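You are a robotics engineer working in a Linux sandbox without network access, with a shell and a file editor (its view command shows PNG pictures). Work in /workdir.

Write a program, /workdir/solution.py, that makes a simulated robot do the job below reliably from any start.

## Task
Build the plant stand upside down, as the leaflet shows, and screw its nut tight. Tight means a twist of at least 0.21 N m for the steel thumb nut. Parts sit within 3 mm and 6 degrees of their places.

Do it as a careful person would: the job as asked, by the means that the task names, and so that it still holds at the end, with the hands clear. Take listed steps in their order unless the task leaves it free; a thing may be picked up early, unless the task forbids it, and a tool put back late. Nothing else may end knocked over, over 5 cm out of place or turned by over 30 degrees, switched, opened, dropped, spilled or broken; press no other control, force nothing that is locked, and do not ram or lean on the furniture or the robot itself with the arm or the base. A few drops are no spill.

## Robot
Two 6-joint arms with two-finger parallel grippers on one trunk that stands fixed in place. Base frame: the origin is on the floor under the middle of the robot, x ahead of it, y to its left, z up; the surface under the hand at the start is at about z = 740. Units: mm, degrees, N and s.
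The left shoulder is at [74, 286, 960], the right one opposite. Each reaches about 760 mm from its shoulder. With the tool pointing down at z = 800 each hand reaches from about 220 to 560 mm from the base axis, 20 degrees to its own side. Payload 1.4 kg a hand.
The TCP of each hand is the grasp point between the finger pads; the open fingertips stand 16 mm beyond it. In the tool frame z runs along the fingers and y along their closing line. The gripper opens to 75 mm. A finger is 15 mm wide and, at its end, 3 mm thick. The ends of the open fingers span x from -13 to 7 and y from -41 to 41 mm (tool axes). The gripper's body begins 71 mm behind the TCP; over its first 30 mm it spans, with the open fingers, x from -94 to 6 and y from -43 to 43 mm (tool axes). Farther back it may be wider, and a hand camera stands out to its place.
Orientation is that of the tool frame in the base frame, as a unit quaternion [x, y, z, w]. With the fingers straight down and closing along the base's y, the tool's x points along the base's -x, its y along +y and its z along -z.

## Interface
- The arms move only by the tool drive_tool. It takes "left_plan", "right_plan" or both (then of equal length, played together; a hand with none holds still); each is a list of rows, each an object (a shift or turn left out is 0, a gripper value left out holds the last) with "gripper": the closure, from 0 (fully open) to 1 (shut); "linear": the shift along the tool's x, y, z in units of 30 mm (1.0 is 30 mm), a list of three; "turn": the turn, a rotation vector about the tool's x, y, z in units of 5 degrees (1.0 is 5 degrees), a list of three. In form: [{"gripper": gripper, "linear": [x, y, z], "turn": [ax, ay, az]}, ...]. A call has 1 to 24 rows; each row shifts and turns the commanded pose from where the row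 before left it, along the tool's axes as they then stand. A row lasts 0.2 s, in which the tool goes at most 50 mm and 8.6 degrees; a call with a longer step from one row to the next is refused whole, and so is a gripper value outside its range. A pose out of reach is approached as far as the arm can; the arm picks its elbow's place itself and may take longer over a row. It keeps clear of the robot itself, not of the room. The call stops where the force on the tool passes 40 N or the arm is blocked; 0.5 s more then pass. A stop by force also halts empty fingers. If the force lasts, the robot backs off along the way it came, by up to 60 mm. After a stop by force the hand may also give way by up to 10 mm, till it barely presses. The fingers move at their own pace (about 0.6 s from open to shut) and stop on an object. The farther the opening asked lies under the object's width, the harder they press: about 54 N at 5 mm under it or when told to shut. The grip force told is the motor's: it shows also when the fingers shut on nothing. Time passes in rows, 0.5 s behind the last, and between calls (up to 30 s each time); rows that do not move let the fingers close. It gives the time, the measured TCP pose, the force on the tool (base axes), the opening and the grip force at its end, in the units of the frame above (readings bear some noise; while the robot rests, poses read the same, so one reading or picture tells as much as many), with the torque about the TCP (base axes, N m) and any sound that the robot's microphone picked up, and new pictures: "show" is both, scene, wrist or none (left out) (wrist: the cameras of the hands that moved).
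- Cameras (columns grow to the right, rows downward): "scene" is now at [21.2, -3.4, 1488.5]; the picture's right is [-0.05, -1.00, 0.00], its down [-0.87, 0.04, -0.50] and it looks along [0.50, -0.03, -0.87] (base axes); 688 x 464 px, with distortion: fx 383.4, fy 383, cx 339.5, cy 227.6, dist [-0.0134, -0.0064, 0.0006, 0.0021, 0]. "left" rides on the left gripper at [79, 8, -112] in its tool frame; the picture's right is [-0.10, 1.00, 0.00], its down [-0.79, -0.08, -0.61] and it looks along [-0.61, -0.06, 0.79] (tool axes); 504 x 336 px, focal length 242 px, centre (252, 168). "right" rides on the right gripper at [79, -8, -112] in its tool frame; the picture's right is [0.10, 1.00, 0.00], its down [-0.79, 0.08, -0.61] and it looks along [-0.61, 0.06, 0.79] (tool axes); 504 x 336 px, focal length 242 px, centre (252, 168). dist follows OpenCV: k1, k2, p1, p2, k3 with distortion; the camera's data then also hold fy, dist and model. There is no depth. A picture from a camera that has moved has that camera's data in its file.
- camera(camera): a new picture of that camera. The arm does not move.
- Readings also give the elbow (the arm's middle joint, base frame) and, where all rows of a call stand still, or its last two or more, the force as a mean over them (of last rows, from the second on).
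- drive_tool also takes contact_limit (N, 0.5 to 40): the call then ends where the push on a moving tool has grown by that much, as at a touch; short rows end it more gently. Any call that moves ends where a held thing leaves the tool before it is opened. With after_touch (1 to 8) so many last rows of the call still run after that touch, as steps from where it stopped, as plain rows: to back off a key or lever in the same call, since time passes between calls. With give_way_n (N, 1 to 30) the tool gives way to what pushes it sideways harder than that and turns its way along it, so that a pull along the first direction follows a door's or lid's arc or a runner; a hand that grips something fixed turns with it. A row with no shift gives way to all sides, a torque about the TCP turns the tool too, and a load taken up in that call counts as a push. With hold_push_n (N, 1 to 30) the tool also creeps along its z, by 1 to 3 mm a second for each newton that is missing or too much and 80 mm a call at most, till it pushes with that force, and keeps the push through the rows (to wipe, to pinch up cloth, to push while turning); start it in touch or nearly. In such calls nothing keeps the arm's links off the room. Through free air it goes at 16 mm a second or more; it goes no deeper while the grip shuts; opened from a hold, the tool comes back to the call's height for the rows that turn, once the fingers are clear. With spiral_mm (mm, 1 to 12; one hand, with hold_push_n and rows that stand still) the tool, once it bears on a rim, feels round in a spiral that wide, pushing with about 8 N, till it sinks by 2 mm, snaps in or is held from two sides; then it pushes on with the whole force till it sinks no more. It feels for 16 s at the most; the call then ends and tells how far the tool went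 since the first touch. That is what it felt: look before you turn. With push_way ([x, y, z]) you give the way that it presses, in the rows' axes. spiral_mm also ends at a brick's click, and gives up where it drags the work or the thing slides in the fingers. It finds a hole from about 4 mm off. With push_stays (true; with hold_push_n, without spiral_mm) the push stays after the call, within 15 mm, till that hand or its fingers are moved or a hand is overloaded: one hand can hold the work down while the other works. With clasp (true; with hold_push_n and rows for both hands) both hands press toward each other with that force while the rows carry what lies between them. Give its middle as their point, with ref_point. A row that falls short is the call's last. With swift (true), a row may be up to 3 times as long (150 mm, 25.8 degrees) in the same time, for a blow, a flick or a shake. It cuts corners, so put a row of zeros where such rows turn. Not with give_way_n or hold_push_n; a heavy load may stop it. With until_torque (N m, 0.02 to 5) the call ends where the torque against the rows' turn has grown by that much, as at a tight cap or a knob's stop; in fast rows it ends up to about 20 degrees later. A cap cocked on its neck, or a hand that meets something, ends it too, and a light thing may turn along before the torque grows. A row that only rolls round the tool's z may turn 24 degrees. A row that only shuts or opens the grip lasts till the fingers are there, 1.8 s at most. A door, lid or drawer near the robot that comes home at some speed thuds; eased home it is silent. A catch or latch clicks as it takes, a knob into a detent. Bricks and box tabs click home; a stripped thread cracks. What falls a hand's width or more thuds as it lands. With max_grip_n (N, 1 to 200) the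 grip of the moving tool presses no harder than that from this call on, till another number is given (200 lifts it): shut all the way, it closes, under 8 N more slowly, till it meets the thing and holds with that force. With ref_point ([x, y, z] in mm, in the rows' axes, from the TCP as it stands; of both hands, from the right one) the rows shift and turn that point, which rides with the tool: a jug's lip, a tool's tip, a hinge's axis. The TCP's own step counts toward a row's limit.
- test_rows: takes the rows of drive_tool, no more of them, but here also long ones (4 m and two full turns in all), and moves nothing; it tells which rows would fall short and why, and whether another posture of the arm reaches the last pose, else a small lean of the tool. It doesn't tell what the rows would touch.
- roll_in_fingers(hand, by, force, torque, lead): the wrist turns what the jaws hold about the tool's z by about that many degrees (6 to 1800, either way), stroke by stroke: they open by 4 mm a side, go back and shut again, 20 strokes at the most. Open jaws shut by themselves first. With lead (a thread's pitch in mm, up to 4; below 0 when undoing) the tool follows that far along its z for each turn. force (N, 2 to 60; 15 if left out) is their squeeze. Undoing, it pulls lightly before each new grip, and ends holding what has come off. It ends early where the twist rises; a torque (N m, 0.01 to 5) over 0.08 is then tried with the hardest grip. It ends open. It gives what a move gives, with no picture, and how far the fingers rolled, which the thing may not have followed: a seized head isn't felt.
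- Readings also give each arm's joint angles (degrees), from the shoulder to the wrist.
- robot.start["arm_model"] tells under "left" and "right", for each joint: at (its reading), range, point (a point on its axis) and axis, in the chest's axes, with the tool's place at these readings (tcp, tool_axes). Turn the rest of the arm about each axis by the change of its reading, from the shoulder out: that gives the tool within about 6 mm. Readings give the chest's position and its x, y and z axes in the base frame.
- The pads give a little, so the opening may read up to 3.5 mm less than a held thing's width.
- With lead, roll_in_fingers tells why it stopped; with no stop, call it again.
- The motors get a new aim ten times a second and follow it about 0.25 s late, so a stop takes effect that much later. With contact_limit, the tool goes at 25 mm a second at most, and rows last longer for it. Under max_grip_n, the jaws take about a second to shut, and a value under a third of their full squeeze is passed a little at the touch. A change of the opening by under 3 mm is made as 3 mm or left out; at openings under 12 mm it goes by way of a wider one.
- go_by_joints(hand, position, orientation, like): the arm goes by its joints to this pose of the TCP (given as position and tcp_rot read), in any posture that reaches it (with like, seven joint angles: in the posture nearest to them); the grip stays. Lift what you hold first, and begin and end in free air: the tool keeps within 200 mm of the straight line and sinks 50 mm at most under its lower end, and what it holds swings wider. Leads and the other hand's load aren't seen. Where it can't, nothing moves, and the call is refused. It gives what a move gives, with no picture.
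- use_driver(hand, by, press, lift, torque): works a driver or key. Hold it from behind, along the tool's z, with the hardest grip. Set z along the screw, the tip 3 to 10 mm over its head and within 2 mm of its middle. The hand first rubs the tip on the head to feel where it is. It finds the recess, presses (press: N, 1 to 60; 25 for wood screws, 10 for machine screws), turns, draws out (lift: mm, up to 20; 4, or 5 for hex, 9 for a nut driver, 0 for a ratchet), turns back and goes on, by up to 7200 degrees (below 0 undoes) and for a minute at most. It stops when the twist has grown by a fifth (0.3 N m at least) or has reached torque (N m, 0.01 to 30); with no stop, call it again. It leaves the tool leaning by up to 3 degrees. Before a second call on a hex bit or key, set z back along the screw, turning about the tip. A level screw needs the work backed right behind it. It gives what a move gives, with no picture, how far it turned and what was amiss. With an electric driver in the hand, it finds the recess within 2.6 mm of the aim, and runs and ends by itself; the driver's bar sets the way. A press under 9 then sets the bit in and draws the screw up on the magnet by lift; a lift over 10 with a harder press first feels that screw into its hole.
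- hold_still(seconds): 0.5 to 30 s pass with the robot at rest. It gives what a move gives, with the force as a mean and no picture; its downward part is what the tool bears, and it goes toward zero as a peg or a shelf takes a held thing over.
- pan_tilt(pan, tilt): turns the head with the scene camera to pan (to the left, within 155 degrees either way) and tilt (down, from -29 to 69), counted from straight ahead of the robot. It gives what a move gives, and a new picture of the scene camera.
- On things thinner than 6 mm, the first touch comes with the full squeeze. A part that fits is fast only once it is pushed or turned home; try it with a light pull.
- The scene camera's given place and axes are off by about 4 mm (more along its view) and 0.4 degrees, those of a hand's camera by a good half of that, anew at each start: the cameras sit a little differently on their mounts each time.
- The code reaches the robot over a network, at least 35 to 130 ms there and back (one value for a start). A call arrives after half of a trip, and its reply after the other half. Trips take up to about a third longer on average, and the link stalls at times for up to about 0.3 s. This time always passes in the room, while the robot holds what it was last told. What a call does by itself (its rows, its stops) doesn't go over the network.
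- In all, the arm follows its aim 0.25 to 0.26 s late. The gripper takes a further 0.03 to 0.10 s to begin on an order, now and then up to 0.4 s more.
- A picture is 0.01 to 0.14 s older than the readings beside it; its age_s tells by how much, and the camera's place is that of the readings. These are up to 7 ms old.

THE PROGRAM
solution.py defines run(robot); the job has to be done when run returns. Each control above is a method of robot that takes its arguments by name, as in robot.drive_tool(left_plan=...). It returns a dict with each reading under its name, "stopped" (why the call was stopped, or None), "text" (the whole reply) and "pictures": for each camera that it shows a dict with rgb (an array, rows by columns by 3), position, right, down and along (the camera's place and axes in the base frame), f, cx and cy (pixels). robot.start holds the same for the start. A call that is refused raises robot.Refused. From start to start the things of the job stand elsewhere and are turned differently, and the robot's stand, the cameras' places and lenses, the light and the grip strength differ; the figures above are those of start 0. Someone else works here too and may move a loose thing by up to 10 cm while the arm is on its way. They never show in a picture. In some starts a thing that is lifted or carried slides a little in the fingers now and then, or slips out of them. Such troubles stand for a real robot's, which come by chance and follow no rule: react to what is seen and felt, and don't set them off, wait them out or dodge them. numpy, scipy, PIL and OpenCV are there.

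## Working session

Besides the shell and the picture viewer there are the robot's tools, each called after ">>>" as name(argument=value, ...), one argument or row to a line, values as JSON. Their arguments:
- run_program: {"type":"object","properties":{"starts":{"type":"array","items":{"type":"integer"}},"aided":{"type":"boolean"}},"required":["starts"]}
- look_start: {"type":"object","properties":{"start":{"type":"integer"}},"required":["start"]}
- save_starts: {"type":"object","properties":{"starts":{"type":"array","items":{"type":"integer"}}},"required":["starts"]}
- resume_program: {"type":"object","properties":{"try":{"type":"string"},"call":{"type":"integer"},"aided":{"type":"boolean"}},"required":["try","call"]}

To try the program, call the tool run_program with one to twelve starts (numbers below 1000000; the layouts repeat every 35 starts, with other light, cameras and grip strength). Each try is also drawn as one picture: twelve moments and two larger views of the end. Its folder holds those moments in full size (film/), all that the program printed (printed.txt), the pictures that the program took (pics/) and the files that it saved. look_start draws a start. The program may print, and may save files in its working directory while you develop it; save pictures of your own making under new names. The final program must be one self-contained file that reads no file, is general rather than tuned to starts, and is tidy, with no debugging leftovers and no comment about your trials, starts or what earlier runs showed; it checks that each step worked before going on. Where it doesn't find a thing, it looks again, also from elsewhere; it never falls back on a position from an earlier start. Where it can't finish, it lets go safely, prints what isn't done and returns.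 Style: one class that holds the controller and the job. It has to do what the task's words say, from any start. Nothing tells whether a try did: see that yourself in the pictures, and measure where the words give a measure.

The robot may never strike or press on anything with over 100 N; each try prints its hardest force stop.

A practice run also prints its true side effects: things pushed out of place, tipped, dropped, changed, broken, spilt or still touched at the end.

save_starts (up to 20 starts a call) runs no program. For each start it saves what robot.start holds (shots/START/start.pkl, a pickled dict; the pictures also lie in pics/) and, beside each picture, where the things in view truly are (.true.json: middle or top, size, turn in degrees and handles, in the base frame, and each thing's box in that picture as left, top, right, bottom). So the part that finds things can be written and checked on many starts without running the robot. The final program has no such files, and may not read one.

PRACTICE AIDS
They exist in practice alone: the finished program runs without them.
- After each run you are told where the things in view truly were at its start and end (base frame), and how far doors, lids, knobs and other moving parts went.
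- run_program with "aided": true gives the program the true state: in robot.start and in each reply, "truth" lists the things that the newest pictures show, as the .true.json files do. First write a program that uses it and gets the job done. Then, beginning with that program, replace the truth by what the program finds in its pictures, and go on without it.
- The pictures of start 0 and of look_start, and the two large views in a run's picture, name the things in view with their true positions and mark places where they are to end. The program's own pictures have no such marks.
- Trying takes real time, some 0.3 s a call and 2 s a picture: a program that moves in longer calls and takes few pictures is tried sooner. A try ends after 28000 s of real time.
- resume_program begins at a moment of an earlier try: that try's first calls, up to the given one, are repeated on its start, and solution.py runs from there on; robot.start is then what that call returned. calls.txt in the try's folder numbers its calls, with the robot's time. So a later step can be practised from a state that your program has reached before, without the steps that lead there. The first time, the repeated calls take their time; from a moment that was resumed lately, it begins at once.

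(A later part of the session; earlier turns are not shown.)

```bash
cd /workdir && md5sum solution.py clean_058.py runs/059_start361/solution.py; grep -H "slipped\|Stopped" runs/05[89]_*/printed.txt; cat runs/05[89]_*/printed.txt | grep -o "twist of [0-9.]*" | sort | sed -n '1p;$p'; grep -nc "self.say\|self.mark\|open(\|pickle\|truth" solution.py; python - <<'EOF'
import cv2,numpy as np,glob
ims=[]
for d in sorted(glob.glob('/workdir/runs/05[89]_*')):
    im=cv2.resize(cv2.imread(sorted(glob.glob(d+'/film/*.png'))[-1]),(320,216)); cv2.putText(im,d[-3:],(4,18),0,.6,(0,255,255),2); ims.append(im)
cv2.imwrite('/workdir/ends.png',np.vstack([np.hstack(ims[i:i+6]) for i in range(0,24,6)]))
EOF
```

```text
eda9597ac7243105b8c310c21f2ea4f7  solution.py
eda9597ac7243105b8c310c21f2ea4f7  clean_058.py
eda9597ac7243105b8c310c21f2ea4f7  runs/059_start361/solution.py
runs/058_start341/printed.txt:The plate has slipped out of the fingers.
runs/058_start341/printed.txt:The plate has slipped out of the fingers.
runs/059_start354/printed.txt:The nut has slipped out of the fingers.
runs/059_start355/printed.txt:The top has slipped out of the fingers.
runs/059_start356/printed.txt:The nut has slipped out of the fingers.
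twist of 0.34
twist of 0.47
0
```

View /workdir/ends.png

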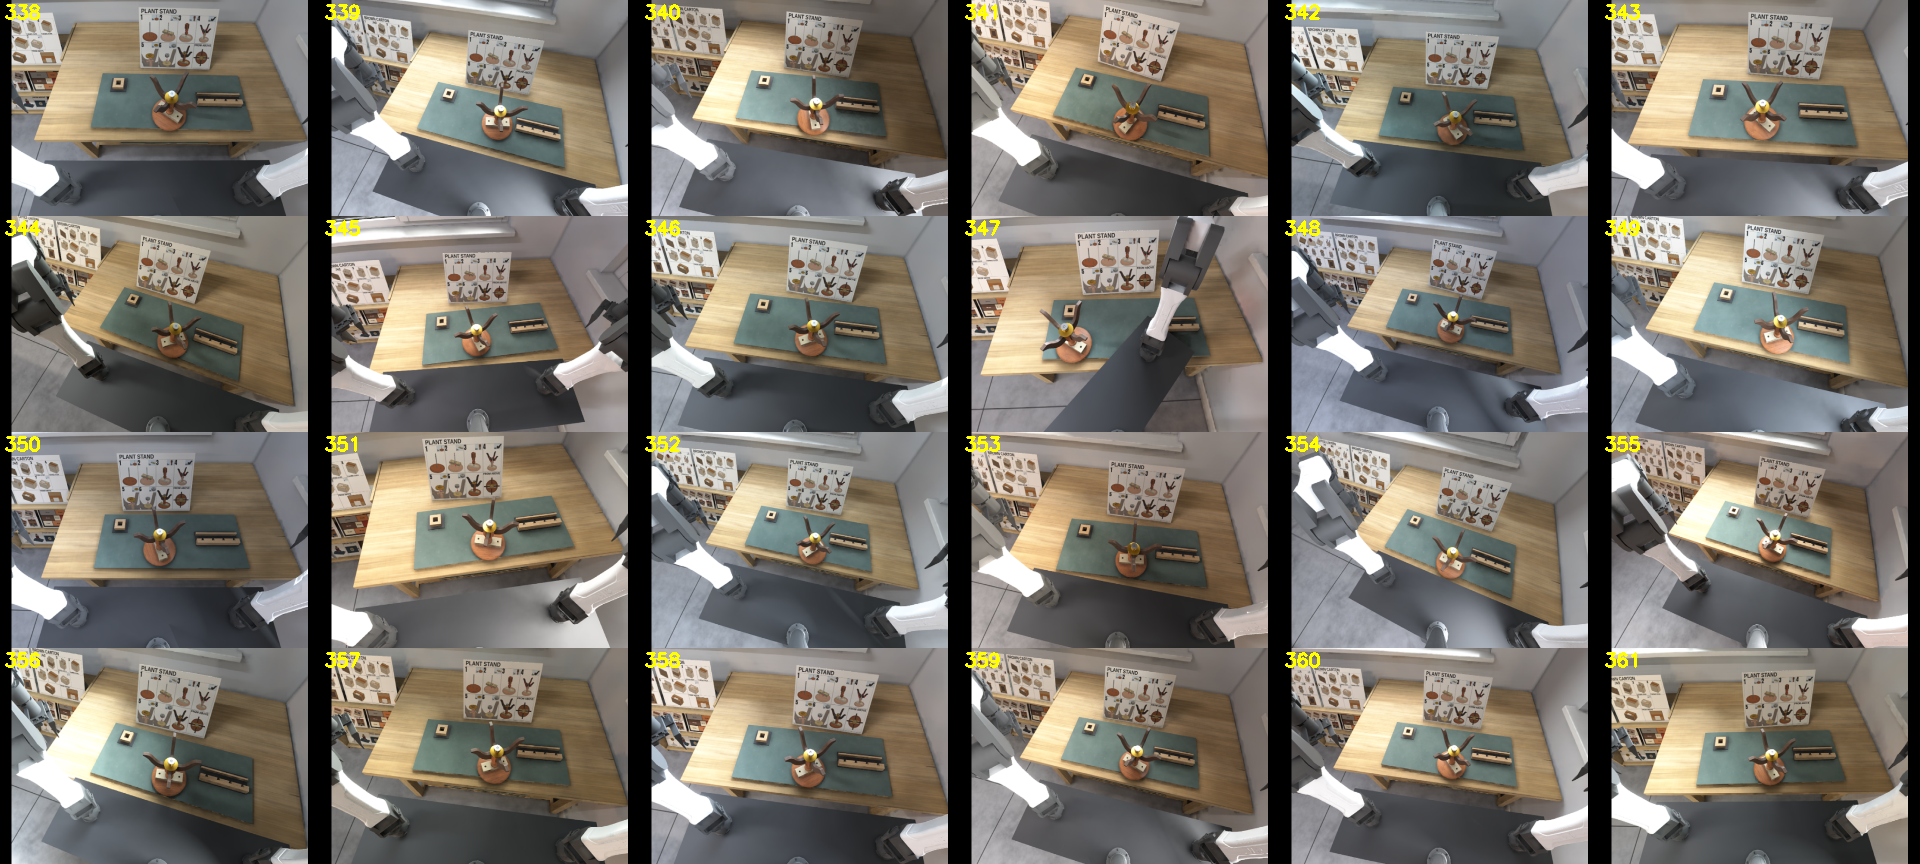

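```bash
cd /workdir && md5sum solution.py clean_058.py && python3 -m py_compile solution.py && echo compiled && wc -l solution.py && grep -nE "open\(|pickle|imwrite|imread|np\.load|np\.save|truth" solution.py | head
```

```text
eda9597ac7243105b8c310c21f2ea4f7  solution.py
eda9597ac7243105b8c310c21f2ea4f7  clean_058.py
compiled
2602 solution.py
```

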